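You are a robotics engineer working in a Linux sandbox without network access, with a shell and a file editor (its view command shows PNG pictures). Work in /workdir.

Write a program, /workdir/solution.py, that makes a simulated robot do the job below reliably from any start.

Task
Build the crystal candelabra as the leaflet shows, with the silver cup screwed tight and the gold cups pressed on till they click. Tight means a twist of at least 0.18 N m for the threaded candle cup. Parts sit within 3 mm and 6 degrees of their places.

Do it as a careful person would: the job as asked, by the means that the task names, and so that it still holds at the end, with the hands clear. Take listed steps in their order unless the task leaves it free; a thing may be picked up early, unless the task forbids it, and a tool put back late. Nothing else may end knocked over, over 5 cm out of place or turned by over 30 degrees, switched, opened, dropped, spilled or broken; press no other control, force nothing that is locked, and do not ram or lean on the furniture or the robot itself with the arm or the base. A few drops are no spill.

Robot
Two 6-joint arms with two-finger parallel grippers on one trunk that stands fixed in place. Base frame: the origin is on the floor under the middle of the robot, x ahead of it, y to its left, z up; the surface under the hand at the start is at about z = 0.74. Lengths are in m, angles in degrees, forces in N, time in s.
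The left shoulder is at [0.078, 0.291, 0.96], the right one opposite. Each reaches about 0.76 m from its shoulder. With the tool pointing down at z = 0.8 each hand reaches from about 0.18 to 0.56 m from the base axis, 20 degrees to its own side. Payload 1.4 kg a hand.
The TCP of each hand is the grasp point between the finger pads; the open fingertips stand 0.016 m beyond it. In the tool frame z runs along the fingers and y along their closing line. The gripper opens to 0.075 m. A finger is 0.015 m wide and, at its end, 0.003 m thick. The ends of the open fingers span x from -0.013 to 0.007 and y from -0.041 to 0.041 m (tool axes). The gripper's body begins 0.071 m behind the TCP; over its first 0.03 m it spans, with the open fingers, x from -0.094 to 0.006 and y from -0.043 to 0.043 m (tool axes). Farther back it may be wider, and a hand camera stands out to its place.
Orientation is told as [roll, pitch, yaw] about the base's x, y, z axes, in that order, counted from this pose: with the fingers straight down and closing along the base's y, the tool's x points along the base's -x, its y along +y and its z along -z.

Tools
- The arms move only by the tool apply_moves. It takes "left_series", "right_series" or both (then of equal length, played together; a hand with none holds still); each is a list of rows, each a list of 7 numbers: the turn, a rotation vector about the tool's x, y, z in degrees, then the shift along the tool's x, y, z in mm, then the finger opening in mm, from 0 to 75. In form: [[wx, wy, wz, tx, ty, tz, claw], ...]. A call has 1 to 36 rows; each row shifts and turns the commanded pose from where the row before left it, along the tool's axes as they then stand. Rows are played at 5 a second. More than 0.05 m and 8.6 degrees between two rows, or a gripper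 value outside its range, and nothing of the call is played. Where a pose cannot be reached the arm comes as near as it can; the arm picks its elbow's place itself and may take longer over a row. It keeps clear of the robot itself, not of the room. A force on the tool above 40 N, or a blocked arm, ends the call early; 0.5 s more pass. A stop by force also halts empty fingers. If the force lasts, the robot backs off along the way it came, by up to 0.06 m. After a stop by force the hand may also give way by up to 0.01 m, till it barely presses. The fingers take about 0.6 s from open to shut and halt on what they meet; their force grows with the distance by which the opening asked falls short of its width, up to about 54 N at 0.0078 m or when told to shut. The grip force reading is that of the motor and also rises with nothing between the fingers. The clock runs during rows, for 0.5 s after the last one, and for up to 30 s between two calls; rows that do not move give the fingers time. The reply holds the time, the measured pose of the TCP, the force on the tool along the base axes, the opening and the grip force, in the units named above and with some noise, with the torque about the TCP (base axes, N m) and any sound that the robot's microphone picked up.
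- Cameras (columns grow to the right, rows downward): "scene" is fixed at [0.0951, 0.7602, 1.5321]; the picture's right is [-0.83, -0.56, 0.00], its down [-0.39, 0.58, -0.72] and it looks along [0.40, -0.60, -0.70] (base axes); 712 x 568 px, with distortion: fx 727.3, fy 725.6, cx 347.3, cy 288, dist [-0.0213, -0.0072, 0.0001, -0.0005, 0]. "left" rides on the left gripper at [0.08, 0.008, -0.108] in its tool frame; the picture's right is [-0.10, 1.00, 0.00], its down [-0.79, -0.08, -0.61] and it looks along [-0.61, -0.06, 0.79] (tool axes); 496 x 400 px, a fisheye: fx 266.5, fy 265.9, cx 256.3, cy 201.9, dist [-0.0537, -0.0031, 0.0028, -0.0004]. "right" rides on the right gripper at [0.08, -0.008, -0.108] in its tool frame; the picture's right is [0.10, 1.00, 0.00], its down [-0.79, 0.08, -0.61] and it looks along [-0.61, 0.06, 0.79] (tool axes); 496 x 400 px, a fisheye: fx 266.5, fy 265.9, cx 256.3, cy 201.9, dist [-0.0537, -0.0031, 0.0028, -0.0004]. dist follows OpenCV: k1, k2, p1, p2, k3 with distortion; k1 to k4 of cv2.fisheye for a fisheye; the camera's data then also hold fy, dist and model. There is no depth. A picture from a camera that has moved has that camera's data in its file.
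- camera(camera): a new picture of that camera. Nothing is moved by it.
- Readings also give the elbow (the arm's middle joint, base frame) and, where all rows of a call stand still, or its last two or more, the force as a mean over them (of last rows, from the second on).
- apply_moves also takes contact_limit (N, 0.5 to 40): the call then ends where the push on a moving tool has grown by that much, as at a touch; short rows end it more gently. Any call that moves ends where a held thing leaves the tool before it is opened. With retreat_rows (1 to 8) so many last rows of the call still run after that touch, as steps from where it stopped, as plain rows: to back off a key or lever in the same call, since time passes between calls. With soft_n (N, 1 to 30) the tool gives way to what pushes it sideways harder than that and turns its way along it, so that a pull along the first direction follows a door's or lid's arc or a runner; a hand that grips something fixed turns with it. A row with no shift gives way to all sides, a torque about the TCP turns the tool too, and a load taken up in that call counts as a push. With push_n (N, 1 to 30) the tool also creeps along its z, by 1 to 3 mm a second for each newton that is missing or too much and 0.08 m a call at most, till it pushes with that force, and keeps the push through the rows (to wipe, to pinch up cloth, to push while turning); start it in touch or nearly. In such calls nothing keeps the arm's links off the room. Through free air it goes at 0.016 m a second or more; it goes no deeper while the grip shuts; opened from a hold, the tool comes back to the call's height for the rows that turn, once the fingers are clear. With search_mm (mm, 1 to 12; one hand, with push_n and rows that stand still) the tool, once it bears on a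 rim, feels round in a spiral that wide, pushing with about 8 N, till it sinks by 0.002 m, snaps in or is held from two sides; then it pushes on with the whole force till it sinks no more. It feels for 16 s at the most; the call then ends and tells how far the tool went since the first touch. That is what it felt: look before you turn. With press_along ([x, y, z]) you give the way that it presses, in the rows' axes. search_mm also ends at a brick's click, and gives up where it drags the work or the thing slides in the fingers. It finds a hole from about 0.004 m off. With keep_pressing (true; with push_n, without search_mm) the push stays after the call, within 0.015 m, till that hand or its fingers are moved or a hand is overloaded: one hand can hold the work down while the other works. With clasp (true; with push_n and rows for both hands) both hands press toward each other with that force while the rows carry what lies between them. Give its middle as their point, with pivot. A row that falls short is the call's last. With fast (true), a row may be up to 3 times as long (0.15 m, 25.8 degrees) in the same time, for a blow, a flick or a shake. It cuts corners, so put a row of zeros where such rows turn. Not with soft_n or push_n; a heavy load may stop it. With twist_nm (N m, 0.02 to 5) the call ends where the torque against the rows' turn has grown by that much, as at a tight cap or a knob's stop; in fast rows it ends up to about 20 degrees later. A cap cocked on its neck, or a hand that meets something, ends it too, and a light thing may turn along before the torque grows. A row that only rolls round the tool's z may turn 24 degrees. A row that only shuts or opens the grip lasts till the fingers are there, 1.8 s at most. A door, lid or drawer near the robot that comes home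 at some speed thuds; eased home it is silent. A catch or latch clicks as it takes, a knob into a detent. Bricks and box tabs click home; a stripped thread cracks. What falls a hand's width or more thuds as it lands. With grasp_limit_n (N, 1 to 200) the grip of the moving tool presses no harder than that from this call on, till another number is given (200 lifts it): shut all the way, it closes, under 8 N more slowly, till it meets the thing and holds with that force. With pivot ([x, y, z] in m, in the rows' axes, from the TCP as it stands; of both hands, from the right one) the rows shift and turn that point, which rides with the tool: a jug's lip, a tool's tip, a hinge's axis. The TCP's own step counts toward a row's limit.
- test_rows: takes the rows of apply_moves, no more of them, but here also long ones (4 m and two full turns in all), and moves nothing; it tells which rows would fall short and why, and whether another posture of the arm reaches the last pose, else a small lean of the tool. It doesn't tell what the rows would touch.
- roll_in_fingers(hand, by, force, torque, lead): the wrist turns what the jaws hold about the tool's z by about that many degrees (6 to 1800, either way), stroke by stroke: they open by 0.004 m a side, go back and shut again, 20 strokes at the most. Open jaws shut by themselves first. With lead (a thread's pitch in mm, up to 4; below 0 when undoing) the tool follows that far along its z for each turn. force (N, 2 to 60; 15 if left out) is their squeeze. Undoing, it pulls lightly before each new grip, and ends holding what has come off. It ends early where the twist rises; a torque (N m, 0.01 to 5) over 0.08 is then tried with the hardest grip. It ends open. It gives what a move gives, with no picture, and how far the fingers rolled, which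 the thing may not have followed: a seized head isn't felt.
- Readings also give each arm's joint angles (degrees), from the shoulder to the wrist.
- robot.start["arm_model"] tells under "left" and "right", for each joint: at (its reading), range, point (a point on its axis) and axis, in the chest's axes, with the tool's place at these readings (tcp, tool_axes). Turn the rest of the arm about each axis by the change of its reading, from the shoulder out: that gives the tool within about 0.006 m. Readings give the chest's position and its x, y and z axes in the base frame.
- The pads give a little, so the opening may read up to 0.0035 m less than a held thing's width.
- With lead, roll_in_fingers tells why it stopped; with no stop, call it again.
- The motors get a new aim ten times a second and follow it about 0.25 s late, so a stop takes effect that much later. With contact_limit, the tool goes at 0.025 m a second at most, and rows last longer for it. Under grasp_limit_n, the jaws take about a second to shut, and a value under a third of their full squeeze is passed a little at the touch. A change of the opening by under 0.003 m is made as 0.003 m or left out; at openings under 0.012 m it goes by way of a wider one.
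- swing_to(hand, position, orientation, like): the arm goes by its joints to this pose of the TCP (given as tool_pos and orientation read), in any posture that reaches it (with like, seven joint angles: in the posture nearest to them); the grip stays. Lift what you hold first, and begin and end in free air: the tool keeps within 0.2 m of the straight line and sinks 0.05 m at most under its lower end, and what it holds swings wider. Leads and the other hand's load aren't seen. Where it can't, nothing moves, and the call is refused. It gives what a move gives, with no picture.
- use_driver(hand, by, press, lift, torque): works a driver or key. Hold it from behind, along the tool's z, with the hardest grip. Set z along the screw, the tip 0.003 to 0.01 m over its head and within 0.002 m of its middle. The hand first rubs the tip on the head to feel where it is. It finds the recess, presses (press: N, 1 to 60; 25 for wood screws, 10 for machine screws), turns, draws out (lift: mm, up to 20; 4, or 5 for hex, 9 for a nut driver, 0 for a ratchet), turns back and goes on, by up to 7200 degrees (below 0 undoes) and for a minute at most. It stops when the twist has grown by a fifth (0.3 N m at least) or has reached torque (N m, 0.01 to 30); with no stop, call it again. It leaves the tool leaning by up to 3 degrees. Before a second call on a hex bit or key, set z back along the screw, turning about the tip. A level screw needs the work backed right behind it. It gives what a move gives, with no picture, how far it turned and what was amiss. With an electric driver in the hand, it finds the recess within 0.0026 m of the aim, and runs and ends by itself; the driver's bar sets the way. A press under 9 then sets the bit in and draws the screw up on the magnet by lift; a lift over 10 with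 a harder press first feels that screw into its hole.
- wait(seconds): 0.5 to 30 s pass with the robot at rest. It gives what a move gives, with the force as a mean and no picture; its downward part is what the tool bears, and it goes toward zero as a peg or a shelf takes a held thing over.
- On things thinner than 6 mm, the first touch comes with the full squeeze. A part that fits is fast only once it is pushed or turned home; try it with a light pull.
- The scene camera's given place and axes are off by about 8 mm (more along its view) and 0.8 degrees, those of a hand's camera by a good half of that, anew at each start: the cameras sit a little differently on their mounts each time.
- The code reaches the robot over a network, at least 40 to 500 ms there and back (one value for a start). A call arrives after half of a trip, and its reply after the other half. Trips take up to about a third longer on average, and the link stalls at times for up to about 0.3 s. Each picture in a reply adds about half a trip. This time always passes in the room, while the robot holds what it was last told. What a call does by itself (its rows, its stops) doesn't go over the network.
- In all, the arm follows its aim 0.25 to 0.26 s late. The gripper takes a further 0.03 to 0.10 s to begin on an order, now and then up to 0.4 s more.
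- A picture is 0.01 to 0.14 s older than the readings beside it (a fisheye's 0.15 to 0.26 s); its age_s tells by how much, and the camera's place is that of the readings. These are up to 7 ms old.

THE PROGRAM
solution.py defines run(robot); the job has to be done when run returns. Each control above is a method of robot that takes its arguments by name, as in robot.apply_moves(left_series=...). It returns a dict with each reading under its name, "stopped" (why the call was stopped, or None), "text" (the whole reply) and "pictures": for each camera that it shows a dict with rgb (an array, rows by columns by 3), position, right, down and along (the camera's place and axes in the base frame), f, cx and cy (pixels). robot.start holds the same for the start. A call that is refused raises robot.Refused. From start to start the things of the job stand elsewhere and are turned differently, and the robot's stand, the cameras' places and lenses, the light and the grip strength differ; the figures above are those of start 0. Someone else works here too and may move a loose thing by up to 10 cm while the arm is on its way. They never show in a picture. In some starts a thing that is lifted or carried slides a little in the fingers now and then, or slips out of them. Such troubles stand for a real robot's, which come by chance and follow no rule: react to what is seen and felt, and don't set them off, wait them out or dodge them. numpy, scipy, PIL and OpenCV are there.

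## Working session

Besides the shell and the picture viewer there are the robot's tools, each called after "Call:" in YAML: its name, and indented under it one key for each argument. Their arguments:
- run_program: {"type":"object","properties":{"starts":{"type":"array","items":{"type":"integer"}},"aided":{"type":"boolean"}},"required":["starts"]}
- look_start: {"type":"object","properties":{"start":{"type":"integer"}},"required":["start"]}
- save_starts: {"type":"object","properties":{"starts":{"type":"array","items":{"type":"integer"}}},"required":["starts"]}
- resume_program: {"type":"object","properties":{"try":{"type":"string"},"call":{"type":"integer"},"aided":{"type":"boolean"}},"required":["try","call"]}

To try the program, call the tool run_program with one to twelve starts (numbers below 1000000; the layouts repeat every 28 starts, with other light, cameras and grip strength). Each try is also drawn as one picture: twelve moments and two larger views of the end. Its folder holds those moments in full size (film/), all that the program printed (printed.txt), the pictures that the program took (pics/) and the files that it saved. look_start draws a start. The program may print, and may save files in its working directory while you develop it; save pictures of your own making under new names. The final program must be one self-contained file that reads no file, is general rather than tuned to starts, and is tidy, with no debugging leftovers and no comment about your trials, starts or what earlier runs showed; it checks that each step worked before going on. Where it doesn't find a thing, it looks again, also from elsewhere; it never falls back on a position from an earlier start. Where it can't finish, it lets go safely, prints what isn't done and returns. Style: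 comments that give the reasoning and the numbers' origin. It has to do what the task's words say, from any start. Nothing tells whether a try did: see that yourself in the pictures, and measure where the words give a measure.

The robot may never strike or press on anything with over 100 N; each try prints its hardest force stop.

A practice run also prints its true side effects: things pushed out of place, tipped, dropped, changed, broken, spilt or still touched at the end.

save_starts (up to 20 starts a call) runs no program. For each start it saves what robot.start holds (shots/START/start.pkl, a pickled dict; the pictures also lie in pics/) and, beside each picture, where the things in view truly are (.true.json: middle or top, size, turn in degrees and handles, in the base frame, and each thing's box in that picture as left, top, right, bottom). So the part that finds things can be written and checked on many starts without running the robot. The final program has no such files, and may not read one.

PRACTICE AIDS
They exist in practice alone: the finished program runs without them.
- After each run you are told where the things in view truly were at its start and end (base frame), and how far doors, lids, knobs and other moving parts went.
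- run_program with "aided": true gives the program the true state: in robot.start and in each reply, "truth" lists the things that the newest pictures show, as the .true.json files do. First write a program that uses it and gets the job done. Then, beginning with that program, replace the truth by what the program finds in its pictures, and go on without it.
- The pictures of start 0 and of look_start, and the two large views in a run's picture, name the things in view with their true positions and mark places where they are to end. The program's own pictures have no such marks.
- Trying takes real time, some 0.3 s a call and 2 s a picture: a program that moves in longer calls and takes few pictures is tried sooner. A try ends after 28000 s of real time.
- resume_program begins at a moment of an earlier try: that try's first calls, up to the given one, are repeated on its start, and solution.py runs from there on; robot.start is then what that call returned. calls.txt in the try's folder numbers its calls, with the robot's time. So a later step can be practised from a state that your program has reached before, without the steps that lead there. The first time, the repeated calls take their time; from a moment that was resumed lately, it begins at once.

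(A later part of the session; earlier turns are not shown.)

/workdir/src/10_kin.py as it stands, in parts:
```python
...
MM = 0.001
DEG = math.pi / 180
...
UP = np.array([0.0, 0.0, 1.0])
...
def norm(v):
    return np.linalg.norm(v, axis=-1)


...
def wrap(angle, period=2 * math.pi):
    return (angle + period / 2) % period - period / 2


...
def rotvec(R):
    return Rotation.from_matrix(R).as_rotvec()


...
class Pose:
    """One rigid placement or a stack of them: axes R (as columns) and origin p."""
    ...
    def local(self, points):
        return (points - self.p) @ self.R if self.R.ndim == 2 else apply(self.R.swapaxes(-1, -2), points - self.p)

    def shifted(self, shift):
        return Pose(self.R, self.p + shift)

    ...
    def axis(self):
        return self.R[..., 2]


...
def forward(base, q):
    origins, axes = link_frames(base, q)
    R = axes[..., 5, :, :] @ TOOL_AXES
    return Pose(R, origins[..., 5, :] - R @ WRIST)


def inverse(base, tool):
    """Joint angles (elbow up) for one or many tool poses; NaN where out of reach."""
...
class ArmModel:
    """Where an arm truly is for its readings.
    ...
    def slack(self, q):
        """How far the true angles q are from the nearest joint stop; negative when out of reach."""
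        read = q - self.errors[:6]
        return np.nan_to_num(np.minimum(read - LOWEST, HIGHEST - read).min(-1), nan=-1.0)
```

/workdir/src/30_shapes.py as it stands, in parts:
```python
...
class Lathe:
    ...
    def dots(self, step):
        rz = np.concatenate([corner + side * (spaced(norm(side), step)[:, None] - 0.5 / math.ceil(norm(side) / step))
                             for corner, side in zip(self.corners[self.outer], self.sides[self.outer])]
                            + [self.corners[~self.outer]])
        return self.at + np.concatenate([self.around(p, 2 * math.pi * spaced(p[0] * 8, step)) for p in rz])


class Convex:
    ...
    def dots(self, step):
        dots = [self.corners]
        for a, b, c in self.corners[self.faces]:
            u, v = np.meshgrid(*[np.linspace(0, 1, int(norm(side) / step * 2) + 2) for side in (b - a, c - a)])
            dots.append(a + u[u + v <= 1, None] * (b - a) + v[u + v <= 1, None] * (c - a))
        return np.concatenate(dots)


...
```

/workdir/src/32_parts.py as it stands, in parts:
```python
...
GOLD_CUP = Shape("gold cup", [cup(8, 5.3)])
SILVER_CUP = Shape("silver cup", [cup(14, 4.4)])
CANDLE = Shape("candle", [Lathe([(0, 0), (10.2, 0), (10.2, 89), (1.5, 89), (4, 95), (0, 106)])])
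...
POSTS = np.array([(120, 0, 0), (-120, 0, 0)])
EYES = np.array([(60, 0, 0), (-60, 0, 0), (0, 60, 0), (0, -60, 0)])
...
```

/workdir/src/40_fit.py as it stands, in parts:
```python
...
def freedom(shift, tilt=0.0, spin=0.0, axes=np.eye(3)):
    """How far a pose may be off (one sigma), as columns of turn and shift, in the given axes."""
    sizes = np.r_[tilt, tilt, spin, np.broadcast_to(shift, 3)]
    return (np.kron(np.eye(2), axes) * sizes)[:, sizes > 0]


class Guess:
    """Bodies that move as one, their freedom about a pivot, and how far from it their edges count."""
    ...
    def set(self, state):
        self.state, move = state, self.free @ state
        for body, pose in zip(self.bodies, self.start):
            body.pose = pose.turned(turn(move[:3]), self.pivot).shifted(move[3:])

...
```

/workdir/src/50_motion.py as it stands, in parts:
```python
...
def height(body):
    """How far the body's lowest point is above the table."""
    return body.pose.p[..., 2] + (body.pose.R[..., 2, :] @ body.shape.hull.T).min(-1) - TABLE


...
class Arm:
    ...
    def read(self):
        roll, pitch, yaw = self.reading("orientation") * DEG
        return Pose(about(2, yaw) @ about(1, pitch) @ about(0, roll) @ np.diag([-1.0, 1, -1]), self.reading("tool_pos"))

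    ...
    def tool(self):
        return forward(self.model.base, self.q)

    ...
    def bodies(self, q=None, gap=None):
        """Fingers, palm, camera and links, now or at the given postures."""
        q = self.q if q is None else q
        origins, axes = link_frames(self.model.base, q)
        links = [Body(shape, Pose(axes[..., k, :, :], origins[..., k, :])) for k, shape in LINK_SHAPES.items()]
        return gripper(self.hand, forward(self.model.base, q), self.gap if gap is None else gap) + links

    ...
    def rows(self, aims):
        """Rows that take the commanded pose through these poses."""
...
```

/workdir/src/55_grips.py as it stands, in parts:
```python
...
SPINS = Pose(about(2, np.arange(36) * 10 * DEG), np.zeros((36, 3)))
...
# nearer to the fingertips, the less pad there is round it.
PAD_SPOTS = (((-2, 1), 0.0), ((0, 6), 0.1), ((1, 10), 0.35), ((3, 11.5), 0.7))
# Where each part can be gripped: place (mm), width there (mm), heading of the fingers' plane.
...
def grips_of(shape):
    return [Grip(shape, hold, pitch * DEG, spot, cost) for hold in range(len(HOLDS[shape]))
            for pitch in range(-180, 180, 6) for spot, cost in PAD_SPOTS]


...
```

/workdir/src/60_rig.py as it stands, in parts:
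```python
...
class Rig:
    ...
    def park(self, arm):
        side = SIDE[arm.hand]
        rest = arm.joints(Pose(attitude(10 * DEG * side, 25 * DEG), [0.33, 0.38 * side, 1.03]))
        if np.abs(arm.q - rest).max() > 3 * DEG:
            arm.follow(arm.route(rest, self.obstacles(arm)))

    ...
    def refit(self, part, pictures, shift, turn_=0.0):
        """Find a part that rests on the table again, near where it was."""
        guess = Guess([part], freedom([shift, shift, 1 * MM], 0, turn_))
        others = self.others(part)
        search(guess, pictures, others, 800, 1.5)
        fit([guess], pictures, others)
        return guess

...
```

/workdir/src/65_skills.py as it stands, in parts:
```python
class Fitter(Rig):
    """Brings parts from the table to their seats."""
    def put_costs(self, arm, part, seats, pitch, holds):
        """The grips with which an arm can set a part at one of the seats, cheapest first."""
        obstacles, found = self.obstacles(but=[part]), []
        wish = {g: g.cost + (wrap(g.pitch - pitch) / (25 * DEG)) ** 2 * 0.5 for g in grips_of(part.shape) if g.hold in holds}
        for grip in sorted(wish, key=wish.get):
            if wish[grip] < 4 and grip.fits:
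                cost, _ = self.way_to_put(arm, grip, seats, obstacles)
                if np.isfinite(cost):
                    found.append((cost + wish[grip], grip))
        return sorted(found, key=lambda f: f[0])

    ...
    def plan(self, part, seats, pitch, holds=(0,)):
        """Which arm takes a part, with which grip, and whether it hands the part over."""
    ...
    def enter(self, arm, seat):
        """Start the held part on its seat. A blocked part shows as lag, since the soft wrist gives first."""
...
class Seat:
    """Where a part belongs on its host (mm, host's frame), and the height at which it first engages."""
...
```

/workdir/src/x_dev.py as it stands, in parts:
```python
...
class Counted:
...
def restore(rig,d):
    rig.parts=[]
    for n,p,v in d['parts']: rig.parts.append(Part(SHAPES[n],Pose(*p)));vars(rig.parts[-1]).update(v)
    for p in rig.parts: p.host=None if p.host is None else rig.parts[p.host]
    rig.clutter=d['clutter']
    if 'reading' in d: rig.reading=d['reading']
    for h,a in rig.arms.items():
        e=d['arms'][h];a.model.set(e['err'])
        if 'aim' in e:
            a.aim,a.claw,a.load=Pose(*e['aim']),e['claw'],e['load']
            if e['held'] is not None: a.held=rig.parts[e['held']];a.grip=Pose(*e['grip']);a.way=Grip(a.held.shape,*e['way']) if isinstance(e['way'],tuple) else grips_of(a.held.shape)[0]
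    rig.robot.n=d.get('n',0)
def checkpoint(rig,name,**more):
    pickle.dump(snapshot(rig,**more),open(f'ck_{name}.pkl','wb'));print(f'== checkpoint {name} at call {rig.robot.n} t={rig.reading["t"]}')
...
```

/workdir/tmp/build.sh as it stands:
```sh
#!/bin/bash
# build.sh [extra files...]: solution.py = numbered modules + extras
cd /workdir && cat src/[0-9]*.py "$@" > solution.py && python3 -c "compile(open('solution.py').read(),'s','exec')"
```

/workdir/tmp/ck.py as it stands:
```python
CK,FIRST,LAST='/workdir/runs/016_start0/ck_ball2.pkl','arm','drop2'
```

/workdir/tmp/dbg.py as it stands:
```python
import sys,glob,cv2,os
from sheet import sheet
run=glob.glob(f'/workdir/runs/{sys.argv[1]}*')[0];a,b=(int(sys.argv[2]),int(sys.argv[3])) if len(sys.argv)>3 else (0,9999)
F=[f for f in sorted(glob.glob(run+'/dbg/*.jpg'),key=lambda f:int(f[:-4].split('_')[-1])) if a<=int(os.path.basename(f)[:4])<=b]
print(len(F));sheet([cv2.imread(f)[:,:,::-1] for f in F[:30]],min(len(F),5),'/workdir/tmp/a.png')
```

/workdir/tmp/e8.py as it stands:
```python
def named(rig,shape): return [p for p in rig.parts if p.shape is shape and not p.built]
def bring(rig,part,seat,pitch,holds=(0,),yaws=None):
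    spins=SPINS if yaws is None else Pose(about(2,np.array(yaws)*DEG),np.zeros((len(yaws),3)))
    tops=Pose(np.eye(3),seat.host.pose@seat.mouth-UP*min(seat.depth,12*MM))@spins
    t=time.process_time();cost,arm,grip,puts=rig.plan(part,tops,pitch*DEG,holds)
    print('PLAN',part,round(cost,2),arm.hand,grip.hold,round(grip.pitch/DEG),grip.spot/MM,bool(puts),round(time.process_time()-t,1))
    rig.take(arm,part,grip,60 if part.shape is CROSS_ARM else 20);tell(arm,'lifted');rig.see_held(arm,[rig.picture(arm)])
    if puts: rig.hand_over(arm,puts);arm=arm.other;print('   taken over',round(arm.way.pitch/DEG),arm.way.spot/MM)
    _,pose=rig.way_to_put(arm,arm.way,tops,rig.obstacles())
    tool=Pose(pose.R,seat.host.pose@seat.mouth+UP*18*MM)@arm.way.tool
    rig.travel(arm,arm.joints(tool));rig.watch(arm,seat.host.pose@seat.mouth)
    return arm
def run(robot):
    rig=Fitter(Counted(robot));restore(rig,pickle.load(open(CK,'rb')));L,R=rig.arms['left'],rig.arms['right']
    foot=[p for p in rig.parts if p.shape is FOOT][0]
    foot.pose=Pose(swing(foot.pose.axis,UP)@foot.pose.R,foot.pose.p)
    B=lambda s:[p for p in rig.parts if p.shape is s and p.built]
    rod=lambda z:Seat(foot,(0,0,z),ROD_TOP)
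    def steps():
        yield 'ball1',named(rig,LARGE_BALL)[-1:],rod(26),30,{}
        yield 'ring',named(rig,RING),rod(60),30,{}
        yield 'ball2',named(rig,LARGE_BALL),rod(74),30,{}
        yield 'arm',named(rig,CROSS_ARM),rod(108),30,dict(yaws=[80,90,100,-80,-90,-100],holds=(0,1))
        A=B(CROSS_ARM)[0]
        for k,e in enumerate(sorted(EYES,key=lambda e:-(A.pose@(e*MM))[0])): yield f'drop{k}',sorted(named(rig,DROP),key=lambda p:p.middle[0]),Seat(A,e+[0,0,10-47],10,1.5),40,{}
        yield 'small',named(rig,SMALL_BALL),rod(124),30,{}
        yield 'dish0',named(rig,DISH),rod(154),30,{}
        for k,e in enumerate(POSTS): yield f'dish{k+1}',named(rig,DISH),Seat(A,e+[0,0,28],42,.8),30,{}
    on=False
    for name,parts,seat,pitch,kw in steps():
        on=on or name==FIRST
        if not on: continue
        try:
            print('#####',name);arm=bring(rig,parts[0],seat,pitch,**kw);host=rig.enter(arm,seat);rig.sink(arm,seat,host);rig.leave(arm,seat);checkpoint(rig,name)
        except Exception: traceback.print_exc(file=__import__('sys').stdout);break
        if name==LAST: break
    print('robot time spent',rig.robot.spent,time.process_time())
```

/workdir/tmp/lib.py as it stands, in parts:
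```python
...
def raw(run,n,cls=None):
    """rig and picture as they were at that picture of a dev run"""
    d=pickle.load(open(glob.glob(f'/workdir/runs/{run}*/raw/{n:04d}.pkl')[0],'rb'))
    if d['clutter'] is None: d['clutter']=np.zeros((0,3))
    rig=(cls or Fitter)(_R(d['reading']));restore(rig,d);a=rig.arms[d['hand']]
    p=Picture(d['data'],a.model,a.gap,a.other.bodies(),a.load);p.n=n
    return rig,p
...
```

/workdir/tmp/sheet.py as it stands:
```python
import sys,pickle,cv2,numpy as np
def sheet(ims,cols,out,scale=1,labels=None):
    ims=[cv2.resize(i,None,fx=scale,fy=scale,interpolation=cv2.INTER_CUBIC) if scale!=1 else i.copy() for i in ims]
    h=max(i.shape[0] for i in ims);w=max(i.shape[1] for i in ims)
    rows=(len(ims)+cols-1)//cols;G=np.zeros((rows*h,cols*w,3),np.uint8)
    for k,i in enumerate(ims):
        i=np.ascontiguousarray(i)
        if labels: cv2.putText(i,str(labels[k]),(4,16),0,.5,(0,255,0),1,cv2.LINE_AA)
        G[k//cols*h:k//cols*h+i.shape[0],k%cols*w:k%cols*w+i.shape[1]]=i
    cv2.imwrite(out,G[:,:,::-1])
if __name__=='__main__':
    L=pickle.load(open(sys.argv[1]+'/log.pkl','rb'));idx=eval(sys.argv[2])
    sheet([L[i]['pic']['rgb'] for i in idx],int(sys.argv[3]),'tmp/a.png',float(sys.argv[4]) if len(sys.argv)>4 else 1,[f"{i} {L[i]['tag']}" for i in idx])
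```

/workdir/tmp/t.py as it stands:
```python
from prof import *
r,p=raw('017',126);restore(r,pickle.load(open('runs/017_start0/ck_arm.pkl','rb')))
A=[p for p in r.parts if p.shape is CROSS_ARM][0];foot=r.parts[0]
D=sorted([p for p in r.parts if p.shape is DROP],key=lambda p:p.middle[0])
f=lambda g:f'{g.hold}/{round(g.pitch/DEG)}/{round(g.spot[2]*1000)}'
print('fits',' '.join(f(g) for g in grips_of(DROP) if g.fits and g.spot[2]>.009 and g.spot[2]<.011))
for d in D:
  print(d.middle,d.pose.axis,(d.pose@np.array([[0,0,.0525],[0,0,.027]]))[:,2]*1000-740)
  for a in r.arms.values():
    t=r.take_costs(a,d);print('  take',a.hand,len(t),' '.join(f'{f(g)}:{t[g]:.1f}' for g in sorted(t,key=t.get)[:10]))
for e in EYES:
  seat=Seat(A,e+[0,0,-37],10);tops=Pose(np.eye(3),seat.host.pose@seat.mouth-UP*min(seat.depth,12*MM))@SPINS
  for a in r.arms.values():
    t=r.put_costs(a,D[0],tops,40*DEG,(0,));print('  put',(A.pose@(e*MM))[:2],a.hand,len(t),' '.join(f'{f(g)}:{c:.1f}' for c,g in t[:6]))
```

```bash
cd /workdir && python3 - <<'EOF'
s=open('src/55_grips.py').read()
s=s.replace("((1, 10), 0.35), ((3, 11.5), 0.7))","((1, 9.5), 0.3), ((3, 11.5), 0.6), ((3, 13), 1.2))")
open('src/55_grips.py','w').write(s)
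s=open('src/60_rig.py').read()
s=s.replace("guess = Guess([part], freedom([shift, shift, 1 * MM], 0, turn_))","guess = Guess([part], freedom([shift, shift, 0], 0, turn_))")
open('src/60_rig.py','w').write(s)
s=open('tmp/e8.py').read()
s=s.replace("    B=lambda","    for p in rig.parts:\n        if not p.built and p.shape is not CANDLE and height(p)<.01: p.pose=p.pose.shifted(-UP*height(p))\n    B=lambda")
open('tmp/e8.py','w').write(s)
EOF
sed -i "s/^print('fits'.*/for p in D: p.pose=p.pose.shifted(-UP*height(p))/; /^for e in EYES/,\$d" tmp/t.py; cat >> tmp/t.py <<'EOF'
seat=Seat(A,EYES[2]+[0,0,-37],10);tops=Pose(np.eye(3),seat.host.pose@seat.mouth-UP*min(seat.depth,12*MM))@SPINS
for d in D:
  try: c,a,g,pu=r.plan(d,tops,40*DEG,(0,));print(c,a.hand,f(g),bool(pu))
  except Trouble as e: print(e)
EOF
time python3 tmp/t.py
```

```text
[0.45 0.05 0.75] [ 0.96 -0.26  0.1 ] [8.49 5.83]
  take left 1 1/84/13:1.6
  take right 0 
[0.51 0.29 0.75] [-0.82  0.57  0.1 ] [8.49 5.83]
  take left 17 0/-66/12:0.7 0/-60/12:0.7 0/-54/12:0.7 0/-48/12:0.7 0/-42/12:0.7 0/-36/12:0.7 0/-72/12:0.7 0/-72/13:1.3 0/-66/13:1.3 0/-60/13:1.3
  take right 0 
[0.63 0.45 0.75] [ 0.99 -0.    0.1 ] [8.49 5.83]
  take left 2 0/120/12:0.7 0/120/13:1.3
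  take right 0 
[0.73 0.46 0.75] [-0.84  0.53  0.1 ] [8.49 5.83]
  take left 0 
  take right 0 
4.176893115743676 left 1/84/13 True
no hand can bring the drop to its place
no hand can bring the drop to its place
no hand can bring the drop to its place
real	0m17.026s
user	0m26.487s
sys	0m0.088s
```

```bash
cd /workdir && python3 - <<'EOF'
s=open('src/65_skills.py').read()
s=s.replace("wish = {g: g.cost + (wrap(g.pitch - pitch) / (25 * DEG)) ** 2 * 0.5 for g in grips_of(part.shape) if g.hold in holds}","wish = {g: g.cost + 0.5 * ((g.pitch / DEG - pitch[0]) / pitch[1]) ** 2 for g in grips_of(part.shape) if g.hold in holds}")
open('src/65_skills.py','w').write(s)
s=open('tmp/e8.py').read()
s=s.replace("rig.plan(part,tops,pitch*DEG,holds)","rig.plan(part,tops,pitch if isinstance(pitch,tuple) else (pitch,25),holds)").replace("10,1.5),40,{}","10,1.5),(15,60),{}")
s=s.replace("        if not on: continue","        if not on or name in SKIP: continue")
s=s.replace("    on=False\n","""        yield 'silver',named(rig,SILVER_CUP),rod(158),(0,3),{}
        for k,e in enumerate(POSTS): yield f'gold{k}',named(rig,GOLD_CUP),Seat(A,e+[0,0,32],42),(10,10),{}
        for k,c in enumerate(B(SILVER_CUP)+B(GOLD_CUP)): z=22 if c.shape is SILVER_CUP else 16;yield f'candle{k}',named(rig,CANDLE),Seat(c,(0,0,z),z+19,.8),(45,25),{}
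    on=False
""")
open('tmp/e8.py','w').write(s)
EOF
sed -i 's/40\*DEG,(0,)/(15,60),(0,)/; /^for d in D:$/,+3{/^for d in D:$/!b};' tmp/t.py; python3 tmp/t.py | tail -4; echo "CK,FIRST,LAST,SKIP='/workdir/runs/017_start0/ck_arm.pkl','drop0','dish2',['drop3']" > tmp/ck.py && tmp/build.sh src/x_dev.py tmp/e8.py tmp/ck.py
```

```text
4.369258934438268 left 1/84/13 True
2.7429954576639246 left 0/-36/12 False
no hand can bring the drop to its place
no hand can bring the drop to its place
```

Call:
resume_program:
  try: "017_start0"
  call: 126

```text
start 0: the program ran to its end; ended at 312 s after 56 calls; force stops 0; side effects: none; picture: runs/018_start0/film.png
truly, at the start (base frame, m): candelabra foot middle [0.593, 0.098, 0.825], turned 177.0 degrees; large crystal ball middle [0.558, 0.48, 0.757], turned 179.0 degrees; spacer ring middle [0.503, -0.009, 0.747], turned 154.0 degrees; large crystal ball middle [0.494, -0.072, 0.757], turned -54.0 degrees; cross arm middle [0.375, 0.275, 0.761], turned -90.0 degrees; small crystal ball middle [0.494, 0.473, 0.755], turned 12.0 degrees; drip dish middle [0.405, -0.082, 0.746], turned 130.0 degrees; drip dish middle [0.264, -0.048, 0.746], turned -59.0 degrees; drip dish middle [0.314, -0.134, 0.746], turned -173.0 degrees; taper candle middle [0.579, -0.202, 0.798], turned -92.0 degrees; taper candle middle [0.577, -0.263, 0.798], turned -92.0 degrees; taper candle middle [0.574, -0.325, 0.798], turned -92.0 degrees; crystal drop middle [0.505, 0.294, 0.746], turned -125.0 degrees; crystal drop middle [0.456, 0.045, 0.746], turned 74.0 degrees; crystal drop middle [0.727, 0.462, 0.746], turned -122.0 degrees; crystal drop middle [0.627, 0.453, 0.746], turned 91.0 degrees
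truly, at the end (base frame, m): candelabra foot middle [0.355, 0.026, 0.825], turned 154.0 degrees; large crystal ball middle [0.355, 0.026, 0.831], turned 130.0 degrees; spacer ring middle [0.355, 0.026, 0.807], turned 170.0 degrees; large crystal ball middle [0.356, 0.026, 0.783], turned -29.0 degrees; cross arm middle [0.355, 0.026, 0.869], turned -101.0 degrees; small crystal ball middle [0.494, 0.473, 0.755], turned 12.0 degrees; drip dish middle [0.405, -0.082, 0.746], turned 130.0 degrees; drip dish middle [0.264, -0.048, 0.746], turned -59.0 degrees; drip dish middle [0.314, -0.134, 0.746], turned -173.0 degrees; taper candle middle [0.579, -0.202, 0.798], turned -92.0 degrees; taper candle middle [0.577, -0.263, 0.798], turned -92.0 degrees; taper candle middle [0.574, -0.325, 0.798], turned -92.0 degrees; crystal drop middle [0.365, 0.086, 0.841], turned -14.0 degrees; crystal drop middle [0.414, 0.016, 0.841], turned -49.0 degrees; crystal drop middle [0.727, 0.462, 0.746], turned -122.0 degrees; crystal drop middle [0.627, 0.453, 0.746], turned 91.0 degrees
 0.]
   entering [-0.53  1.06 -2.89] [ 0.76 -0.66 -0.1 ]
   entering [-1.09  0.66 -8.78] [ 1.24 -0.34  0.69]
   room for 30 of 38
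   sunk [-0.9   0.32  8.25] [-0.06 -0.28 -1.81]
   fit@[160, 161] foot s=0.38 n=1057 d=[-0.23 -0.28  0.01] r=[0. 0. 0.]; cross arm s=0.49 n=2666 d=[ 0.46 -0.53 -0.26] r=[-0.14  0.07 -0.96]
   fit@[160, 161] drop s=0.44 n=401 d=[-0.1   0.55 -0.33] r=[-0.05  0.3   0.  ]
   SEATED drop [ 0.92  1.1  -0.72] 0.4
== checkpoint drop0 at call 161 t=272.2
##### drop1
PLAN drop 2.59 left 0 -36 [ 3.   0.  11.5] False 5.8
   fit@[163] drop s=0.39 n=200 d=[-1.07  1.91  0.  ] r=[ 0.    0.   -0.34]
   lifted: lag [-0.15 -0.39  1.41] jlag [-0.15 -0.33 -0.04  0.42  0.29 -0.01] tau [0.08 0.06 0.02 0.01] F [ 1.1  1.6 -2.5] gap 14.6
   fit@[168] drop s=0.35 n=131 d=[-0.29 -0.06 -1.7 ] r=[0.19 0.26 0.06]
   fit@[171, 172] foot s=0.46 n=974 d=[ 0.17  0.44 -0.29] r=[0. 0. 0.]; cross arm s=0.54 n=3036 d=[0.08 0.05 0.01] r=[-0.07 -0.06  0.05]
   fit@[171, 172] drop s=0.45 n=360 d=[ 0.07  0.36 -2.98] r=[-0.46 -0.19 -0.  ]; cross arm s=0.48 n=371 d=[0.1  0.19 0.35] r=[0. 0. 0.]
   fit@[174, 175] drop s=0.44 n=356 d=[-0.16  0.2   0.03] r=[-0.42  0.19 -0.01]; cross arm s=0.48 n=380 d=[ 0.03  0.11 -0.1 ] r=[0. 0. 0.]
   entering [-1.8  -0.69 -3.48] [0.83 0.05 0.48]
   entering [-1.52 -0.82 -7.36] [ 0.63  0.13 -0.15]
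   room for 11 of 40
   sunk [-1.66 -0.33 28.85] [ 1.13 -0.17 -2.19]
   fit@[181, 182] foot s=0.45 n=991 d=[0.15 0.07 0.02] r=[0. 0. 0.]; cross arm s=0.52 n=3066 d=[ 0.01  0.11 -0.1 ] r=[ 0.07 -0.    0.07]
   fit@[181, 182] drop s=0.53 n=279 d=[-0.49  1.08 -0.27] r=[-0.56  0.48  0.  ]
   SEATED drop [-1.13  0.19 -0.13] 0.9
== checkpoint drop1 at call 182 t=311.3
##### drop2
Traceback (most recent call last):
  File "solution.py", line 1677, in run
    print('#####',name);arm=bring(rig,parts[0],seat,pitch,**kw);host=rig.enter(arm,seat);rig.sink(arm,seat,host);rig.leave(arm,seat);checkpoint(rig,name)
                            ~~~~~^^^^^^^^^^^^^^^^^^^^^^^^^^^^^^
  File "solution.py", line 1643, in bring
    t=time.process_time();cost,arm,grip,puts=rig.plan(part,tops,pitch if isinstance(pitch,tuple) else (pitch,25),holds)
                                             ~~~~~~~~^^^^^^^^^^^^^^^^^^^^^^^^^^^^^^^^^^^^^^^^^^^^^^^^^^^^^^^^^^^^^^^^^^
  File "solution.py", line 1397, in plan
    raise Trouble(f"no hand can bring the {part} to its place")
<run_path>.Trouble: no hand can bring the drop to its place
robot time spent 46.38150763511658 17.840762744
```

```bash
cd /workdir && head -16 runs/018_start0/printed.txt | cut -c1-190; cd tmp; python3 dbg.py 018 126 158
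```

```text
##### drop0
PLAN drop 4.37 left 1 84 [ 3.  0. 13.] True 2.8
   fit@[129] drop s=0.42 n=245 d=[1.79 0.98 0.  ] r=[ 0.    0.   -0.29]
   lifted: lag [ 1.67 -0.17  1.09] jlag [ 0.06  0.69 -1.62  0.93  0.03  0.16] tau [ 0.09  0.04 -0.01  0.  ] F [ 4.  -2.1 -0.4] gap 7.8
   fit@[134] drop s=0.69 n=79 d=[ 0.8   0.27 -0.22] r=[-0.   -0.11 -0.4 ]
   fit@[137, 138] drop s=0.56 n=308 d=[-0.51 -0.09 -0.33] r=[0.07 0.16 0.11]
   fit@[145, 146] drop s=0.52 n=419 d=[-0.    0.16 -0.27] r=[-0.79  1.02 -0.25]
   taken over 42 [1.  0.  9.5]
   fit@[150, 151] foot s=0.41 n=736 d=[ 0.59 -1.15 -0.24] r=[0. 0. 0.]; cross arm s=0.54 n=2389 d=[-0.06 -0.22  0.03] r=[-0.01 -0.22 -0.18]
   fit@[150, 151] drop s=0.45 n=478 d=[-1.12  0.83 -1.15] r=[ 1.22 -0.97 -0.  ]; cross arm s=0.62 n=576 d=[ 0.4  -0.67 -0.31] r=[0. 0. 0.]
   fit@[153, 154] drop s=0.47 n=460 d=[ 0.09  0.51 -0.  ] r=[-0.09 -0.29 -0.01]; cross arm s=0.61 n=578 d=[-0.16  0.15 -0.27] r=[0. 0. 0.]
   entering [-0.53  1.06 -2.89] [ 0.76 -0.66 -0.1 ]
   entering [-1.09  0.66 -8.78] [ 1.24 -0.34  0.69]
   room for 30 of 38
   sunk [-0.9   0.32  8.25] [-0.06 -0.28 -1.81]
   fit@[160, 161] foot s=0.38 n=1057 d=[-0.23 -0.28  0.01] r=[0. 0. 0.]; cross arm s=0.49 n=2666 d=[ 0.46 -0.53 -0.26] r=[-0.14  0.07 -0.96]
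12
```

View /workdir/tmp/a.png

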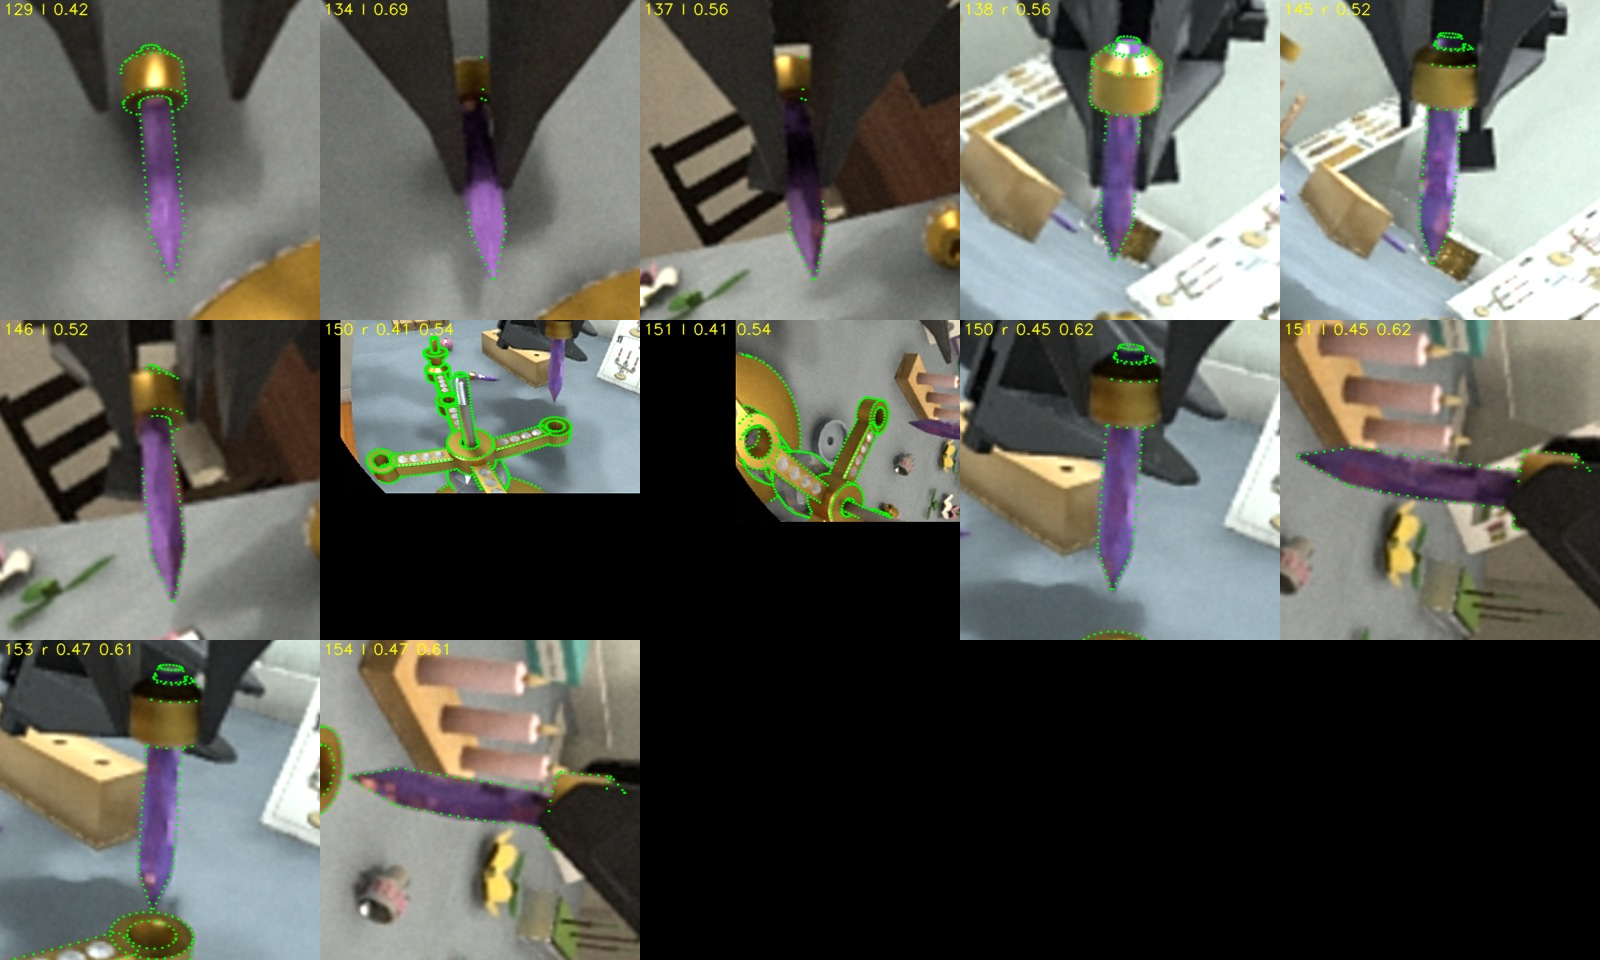

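```bash
cd /workdir && python3 - <<'EOF'
s=open('tmp/e8.py').read()
s=s.replace("arm=bring(rig,parts[0],seat,pitch,**kw);host=rig.enter(arm,seat)","arm=bring(rig,parts[0],seat,pitch,**kw)\n            if 'cup' in parts[0].shape.name: checkpoint(rig,name+'_above');break\n            host=rig.enter(arm,seat)")
open('tmp/e8.py','w').write(s)
EOF
echo "CK,FIRST,LAST,SKIP='/workdir/runs/018_start0/ck_drop1.pkl','small','silver',['drop3']" > tmp/ck.py && tmp/build.sh src/x_dev.py tmp/e8.py tmp/ck.py
```

```text
(no output)
```

Call:
resume_program:
  try: "018_start0"
  call: 182

```text
start 0: the program ran to its end; ended at 427 s after 60 calls; force stops 0; side effects: none; picture: runs/019_start0/film.png
truly, at the start (base frame, m): candelabra foot middle [0.593, 0.098, 0.825], turned 177.0 degrees; large crystal ball middle [0.558, 0.48, 0.757], turned 179.0 degrees; spacer ring middle [0.503, -0.009, 0.747], turned 154.0 degrees; large crystal ball middle [0.494, -0.072, 0.757], turned -54.0 degrees; cross arm middle [0.375, 0.275, 0.761], turned -90.0 degrees; small crystal ball middle [0.494, 0.473, 0.755], turned 12.0 degrees; drip dish middle [0.405, -0.082, 0.746], turned 130.0 degrees; drip dish middle [0.264, -0.048, 0.746], turned -59.0 degrees; drip dish middle [0.314, -0.134, 0.746], turned -173.0 degrees; taper candle middle [0.579, -0.202, 0.798], turned -92.0 degrees; taper candle middle [0.577, -0.263, 0.798], turned -92.0 degrees; taper candle middle [0.574, -0.325, 0.798], turned -92.0 degrees; crystal drop middle [0.505, 0.294, 0.746], turned -125.0 degrees; crystal drop middle [0.456, 0.045, 0.746], turned 74.0 degrees; crystal drop middle [0.727, 0.462, 0.746], turned -122.0 degrees; crystal drop middle [0.627, 0.453, 0.746], turned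 91.0 degrees
truly, at the end (base frame, m): candelabra foot middle [0.355, 0.026, 0.825], turned 154.0 degrees; large crystal ball middle [0.355, 0.026, 0.831], turned 130.0 degrees; spacer ring middle [0.355, 0.026, 0.807], turned 170.0 degrees; large crystal ball middle [0.356, 0.026, 0.783], turned -29.0 degrees; cross arm middle [0.355, 0.026, 0.869], turned -101.0 degrees; small crystal ball middle [0.355, 0.027, 0.879], turned -49.0 degrees; drip dish middle [0.356, 0.026, 0.9], turned 159.0 degrees; drip dish middle [0.264, -0.048, 0.746], turned -59.0 degrees; drip dish middle [0.314, -0.134, 0.746], turned -173.0 degrees; taper candle middle [0.579, -0.202, 0.798], turned -92.0 degrees; taper candle middle [0.577, -0.263, 0.798], turned -92.0 degrees; taper candle middle [0.574, -0.325, 0.798], turned -92.0 degrees; crystal drop middle [0.365, 0.086, 0.841], turned -14.0 degrees; crystal drop middle [0.414, 0.016, 0.841], turned -49.0 degrees; crystal drop middle [0.727, 0.462, 0.746], turned -122.0 degrees; crystal drop middle [0.627, 0.453, 0.746], turned 91.0 degrees
8 d=[-0.24  0.02  0.47] r=[-0.06  0.05  0.01]; foot s=0.55 n=48 d=[0.1  0.02 0.24] r=[0. 0. 0.]
   entering [ 0.08 -0.86 -3.48] [-0.22  0.84  0.49]
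   entering [ 0.17 -0.63 -6.71] [-0.33  0.66 -0.83]
   room for 8 of 9
   sunk [ 0.21 -0.39  0.08] [-0.41 -0.16 -1.53]
   fit@[232, 233] foot s=0.43 n=1227 d=[ 0.19 -0.34 -0.14] r=[0. 0. 0.]; cross arm s=0.49 n=2780 d=[ 0.13 -0.35 -0.11] r=[ 0.07 -0.08  0.02]
   fit@[232, 233] drip dish s=0.48 n=940 d=[ 0.38 -0.06  0.53] r=[0.76 0.27 0.  ]
   SEATED drip dish [-0.18 -0.03  0.45] 0.8
== checkpoint dish0 at call 233 t=405.2
##### dish1
PLAN drip dish 1.64 left 0 42 [ 3.   0.  11.5] False 2.1
   [235] apply_moves: left hand out of reach, approached as far as the arm can: row 14 (row 14: the arm would meet the robot's body; short by 0.031 m and 5.0 degrees)
   fit@[236] drip dish s=0.48 n=563 d=[0.55 0.06 0.  ] r=[0. 0. 0.]
   [237] apply_moves: left hand out of reach, approached as far as the arm can: row 1 (row 1: the arm would meet the robot's body; short by 0.008 m and 1.0 degrees)
   [238] apply_moves: left hand out of reach, approached as far as the arm can: row 1 (row 1: the arm would meet the robot's body; short by 0.008 m and 1.0 degrees)
   [239] apply_moves: left hand out of reach, approached as far as the arm can: row 1 (row 1: the arm would meet the robot's body; short by 0.009 m and 1.0 degrees)
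   [240] apply_moves: left hand out of reach, approached as far as the arm can: row 1 (row 1: the arm would meet the robot's body; short by 0.009 m and 1.0 degrees)
   [241] apply_moves: left hand out of reach, approached as far as the arm can: row 1 (row 1: the arm would meet the robot's body; short by 0.009 m and 1.0 degrees)
Traceback (most recent call last):
  File "solution.py", line 1677, in run
    print('#####',name);arm=bring(rig,parts[0],seat,pitch,**kw)
                            ~~~~~^^^^^^^^^^^^^^^^^^^^^^^^^^^^^^
  File "solution.py", line 1645, in bring
    rig.take(arm,part,grip,60 if part.shape is CROSS_ARM else 20);tell(arm,'lifted');rig.see_held(arm,[rig.picture(arm)])
    ~~~~~~~~^^^^^^^^^^^^^^^^^^^^^^^^^^^^^^^^^^^^^^^^^^^^^^^^^^^^^
  File "solution.py", line 1282, in take
    self.close_on(arm, part, grip, force)
    ~~~~~~~~~~~~~^^^^^^^^^^^^^^^^^^^^^^^^
  File "solution.py", line 1288, in close_on
    raise Trouble(f"the fingers closed to {arm.gap / MM:.1f} mm on the {part}")
<run_path>.Trouble: the fingers closed to 0.0 mm on the drip dish
robot time spent 44.70361852645874 12.163406487
```

```bash
cd /workdir && grep -v "fit@" runs/019_start0/printed.txt | cut -c1-150 | head -50
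```

```text
##### small
PLAN small ball 0.28 left 0 30 [0. 0. 6.] False 2.8
   lifted: lag [-0.72 -0.01  0.05] jlag [ 0.04 -0.17  0.32 -0.23 -0.05  0.06] tau [ 0.23  0.14  0.04 -0.  ] F [-2.7 -1.4 -1.5] gap 34.7
   entering [ 0.8   0.67 -1.72] [-0.91 -0.15 -1.27]
   entering [ 0.59  1.32 -8.2 ] [-0.71 -0.82 -1.05]
   room for 37 of 38
   sunk [0.55 0.85 2.67] [ 0.92  0.02 -1.77]
   SEATED small ball [-0.36  1.01 -0.72] 1.0
== checkpoint small at call 206 t=358.5
##### dish0
PLAN drip dish 1.91 right 0 12 [ 3.   0.  11.5] False 2.1
   lifted: lag [-0.88 -0.87 -0.39] jlag [-0.06  0.16 -0.22  0.5   0.11 -0.2 ] tau [ 0.11  0.07  0.   -0.  ] F [ 3.4  2.9 -1.3] gap 52.4
   entering [ 0.08 -0.86 -3.48] [-0.22  0.84  0.49]
   entering [ 0.17 -0.63 -6.71] [-0.33  0.66 -0.83]
   room for 8 of 9
   sunk [ 0.21 -0.39  0.08] [-0.41 -0.16 -1.53]
   SEATED drip dish [-0.18 -0.03  0.45] 0.8
== checkpoint dish0 at call 233 t=405.2
##### dish1
PLAN drip dish 1.64 left 0 42 [ 3.   0.  11.5] False 2.1
   [235] apply_moves: left hand out of reach, approached as far as the arm can: row 14 (row 14: the arm would meet the robot's body; short by 0.031 m 
   [237] apply_moves: left hand out of reach, approached as far as the arm can: row 1 (row 1: the arm would meet the robot's body; short by 0.008 m an
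   [238] apply_moves: left hand out of reach, approached as far as the arm can: row 1 (row 1: the arm would meet the robot's body; short by 0.008 m an
   [239] apply_moves: left hand out of reach, approached as far as the arm can: row 1 (row 1: the arm would meet the robot's body; short by 0.009 m an
   [240] apply_moves: left hand out of reach, approached as far as the arm can: row 1 (row 1: the arm would meet the robot's body; short by 0.009 m an
   [241] apply_moves: left hand out of reach, approached as far as the arm can: row 1 (row 1: the arm would meet the robot's body; short by 0.009 m an
Traceback (most recent call last):
  File "solution.py", line 1677, in run
    print('#####',name);arm=bring(rig,parts[0],seat,pitch,**kw)
                            ~~~~~^^^^^^^^^^^^^^^^^^^^^^^^^^^^^^
  File "solution.py", line 1645, in bring
    rig.take(arm,part,grip,60 if part.shape is CROSS_ARM else 20);tell(arm,'lifted');rig.see_held(arm,[rig.picture(arm)])
    ~~~~~~~~^^^^^^^^^^^^^^^^^^^^^^^^^^^^^^^^^^^^^^^^^^^^^^^^^^^^^
  File "solution.py", line 1282, in take
    self.close_on(arm, part, grip, force)
    ~~~~~~~~~~~~~^^^^^^^^^^^^^^^^^^^^^^^^
  File "solution.py", line 1288, in close_on
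    raise Trouble(f"the fingers closed to {arm.gap / MM:.1f} mm on the {part}")
<run_path>.Trouble: the fingers closed to 0.0 mm on the drip dish
robot time spent 44.70361852645874 12.163406487
```

```bash
cd /workdir
ls runs/019_start0 runs/019_start0/film; cat > tmp/t.py <<'EOF'
from prof import *
r,p=raw('019',236);a=r.arms['left'];print(a.q/DEG,a.tool.p,a.tool.axis)
for b in a.bodies(): d=b.dots();print(b.shape.name,d.min(0),d.max(0))
EOF
python3 tmp/t.py
```

```text
runs/019_start0:
calls.txt
ck_dish0.pkl
ck_small.pkl
dbg
film
film.png
pics
printed.txt
raw
solution.py

runs/019_start0/film:
00_208s.png
01_219s.png
02_231s.png
03_259s.png
04_273s.png
05_289s.png
06_305s.png
07_323s.png
08_343s.png
09_386s.png
10_412s.png
11_427s.png
[-58.17  14.31  44.33 -13.17  -1.25 -10.69] [ 0.26 -0.05  0.84] [ 0.36 -0.6  -0.71]
finger [ 0.26 -0.04  0.82] [0.34 0.04 0.95]
finger [ 0.18 -0.1   0.83] [ 0.26 -0.02  0.96]
palm [ 0.18 -0.09  0.88] [0.32 0.08 1.04]
camera [0.15 0.02 0.84] [0.24 0.1  0.94]
upper arm [-0.    0.16  0.91] [0.16 0.35 1.27]
forearm [0.03 0.01 0.99] [0.25 0.29 1.27]
wrist [ 0.14 -0.06  0.94] [0.3  0.13 1.12]
```

View /workdir/runs/019_start0/film.png

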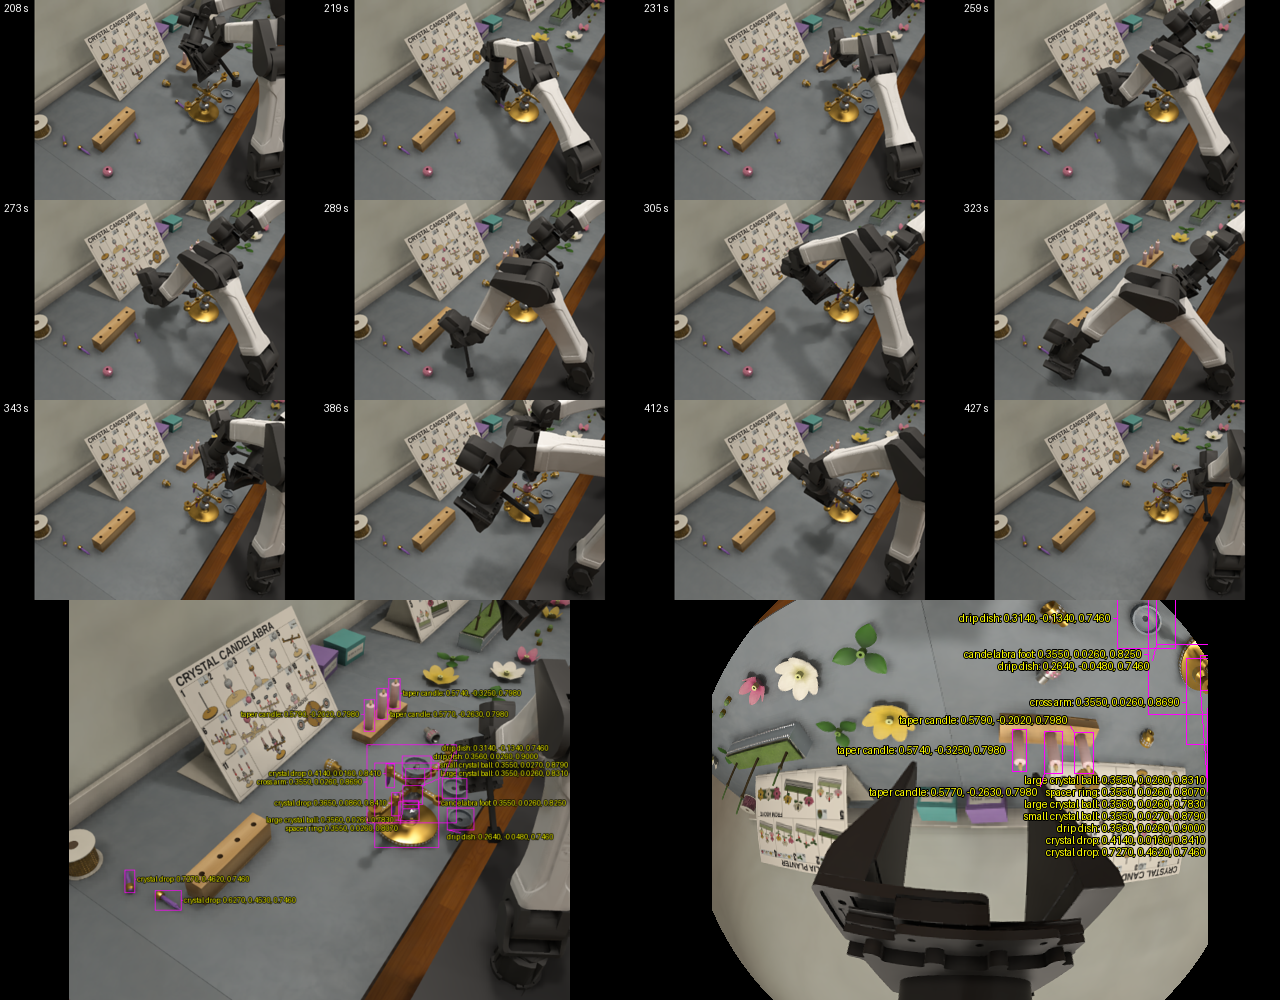

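```bash
cd /workdir && cat > tmp/e10.py <<'EOF'

def run(robot):
    rig=Fitter(Counted(robot));out=[];rnd=np.random.default_rng(0)
    a=rig.arms['left'];base=a.model.stated
    rig.arms['right'].model.set(ArmModel.USUAL*0);a.model.set(ArmModel.USUAL*0);rig.park(rig.arms['right'])
    q0=inverse(base,a.read);start=a.aim
    for n in range(260):
        q=q0.copy();qs=[];turned=0;last=start;rows=[]
        while True:
            c=q+rnd.normal(0,[.45,.35,.35,.45,.5,.6],(400,6));T=forward(base,c)
            ok=(a.model.slack(c)>3*DEG)&(T.p[:,2]>.75)&(T.p[:,2]<1.15)&(T.p[:,0]>.14)&(T.p[:,0]<.42)&(T.p[:,1]>-.3)&(T.p[:,1]<.62)&(c[:,2]>-65*DEG)&(T.axis[:,2]<.3)&(np.abs(inverse(base,T)-c).max(1)<1e-3)
            if not ok.any(): break
            k=np.argmax(ok);q=c[k];m=np.r_[rotvec(last.R.T@T[k].R)/DEG,last.local(T[k].p)/MM];turned+=norm(m[:3])
            if turned>690 or len(rows)>=12: break
            rows.append([*m.tolist(),40.]);qs.append(q);last=T[k]
        r=robot.test_rows(left_series=rows);out.append((np.array(qs),r['text']))
        if n<3: print(r['text'][:1200])
    pickle.dump(out,open('rows.pkl','wb'))
EOF
tmp/build.sh src/x_dev.py tmp/e10.py
```

```text
(no output)
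```

Call:
run_program:
  starts: [0]

```text
start 0: the program ran to its end; ended at 82 s after 261 calls; force stops 0; side effects: none; picture: runs/020_start0/film.png
truly, at the start (base frame, m): candelabra foot middle [0.593, 0.098, 0.825], turned 177.0 degrees; large crystal ball middle [0.558, 0.48, 0.757], turned 179.0 degrees; spacer ring middle [0.503, -0.009, 0.747], turned 154.0 degrees; large crystal ball middle [0.494, -0.072, 0.757], turned -54.0 degrees; cross arm middle [0.375, 0.275, 0.761], turned -90.0 degrees; small crystal ball middle [0.494, 0.473, 0.755], turned 12.0 degrees; drip dish middle [0.405, -0.082, 0.746], turned 130.0 degrees; drip dish middle [0.264, -0.048, 0.746], turned -59.0 degrees; drip dish middle [0.314, -0.134, 0.746], turned -173.0 degrees; taper candle middle [0.579, -0.202, 0.798], turned -92.0 degrees; taper candle middle [0.577, -0.263, 0.798], turned -92.0 degrees; taper candle middle [0.574, -0.325, 0.798], turned -92.0 degrees; crystal drop middle [0.505, 0.294, 0.746], turned -125.0 degrees; crystal drop middle [0.456, 0.045, 0.746], turned 74.0 degrees; crystal drop middle [0.727, 0.462, 0.746], turned -122.0 degrees; crystal drop middle [0.627, 0.453, 0.746], turned 91.0 degrees
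truly, at the end (base frame, m): candelabra foot middle [0.593, 0.098, 0.825], turned 177.0 degrees; large crystal ball middle [0.558, 0.48, 0.757], turned 179.0 degrees; spacer ring middle [0.503, -0.009, 0.747], turned 154.0 degrees; large crystal ball middle [0.494, -0.072, 0.757], turned -54.0 degrees; cross arm middle [0.375, 0.275, 0.761], turned -90.0 degrees; small crystal ball middle [0.494, 0.473, 0.755], turned 12.0 degrees; drip dish middle [0.405, -0.082, 0.746], turned 130.0 degrees; drip dish middle [0.264, -0.048, 0.746], turned -59.0 degrees; drip dish middle [0.314, -0.134, 0.746], turned -173.0 degrees; taper candle middle [0.579, -0.202, 0.798], turned -92.0 degrees; taper candle middle [0.577, -0.263, 0.798], turned -92.0 degrees; taper candle middle [0.574, -0.325, 0.798], turned -92.0 degrees; crystal drop middle [0.505, 0.294, 0.746], turned -125.0 degrees; crystal drop middle [0.456, 0.045, 0.746], turned 74.0 degrees; crystal drop middle [0.727, 0.462, 0.746], turned -122.0 degrees; crystal drop middle [0.627, 0.453, 0.746], turned 91.0 degrees
left hand would fall short: row 1, 2, 10, 11 (row 1: joint 4 at its end (1 is at the shoulder); short by 0.31 m and 55.0 degrees; another posture of the arm reaches the last pose)
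left hand would fall short: row 7, 8, 9, 10, 11, 12 (row 7: the arm would meet the robot's body; short by 0.068 m and 19.0 degrees; no clear posture reaches the last pose from here)
every row is in reach
```

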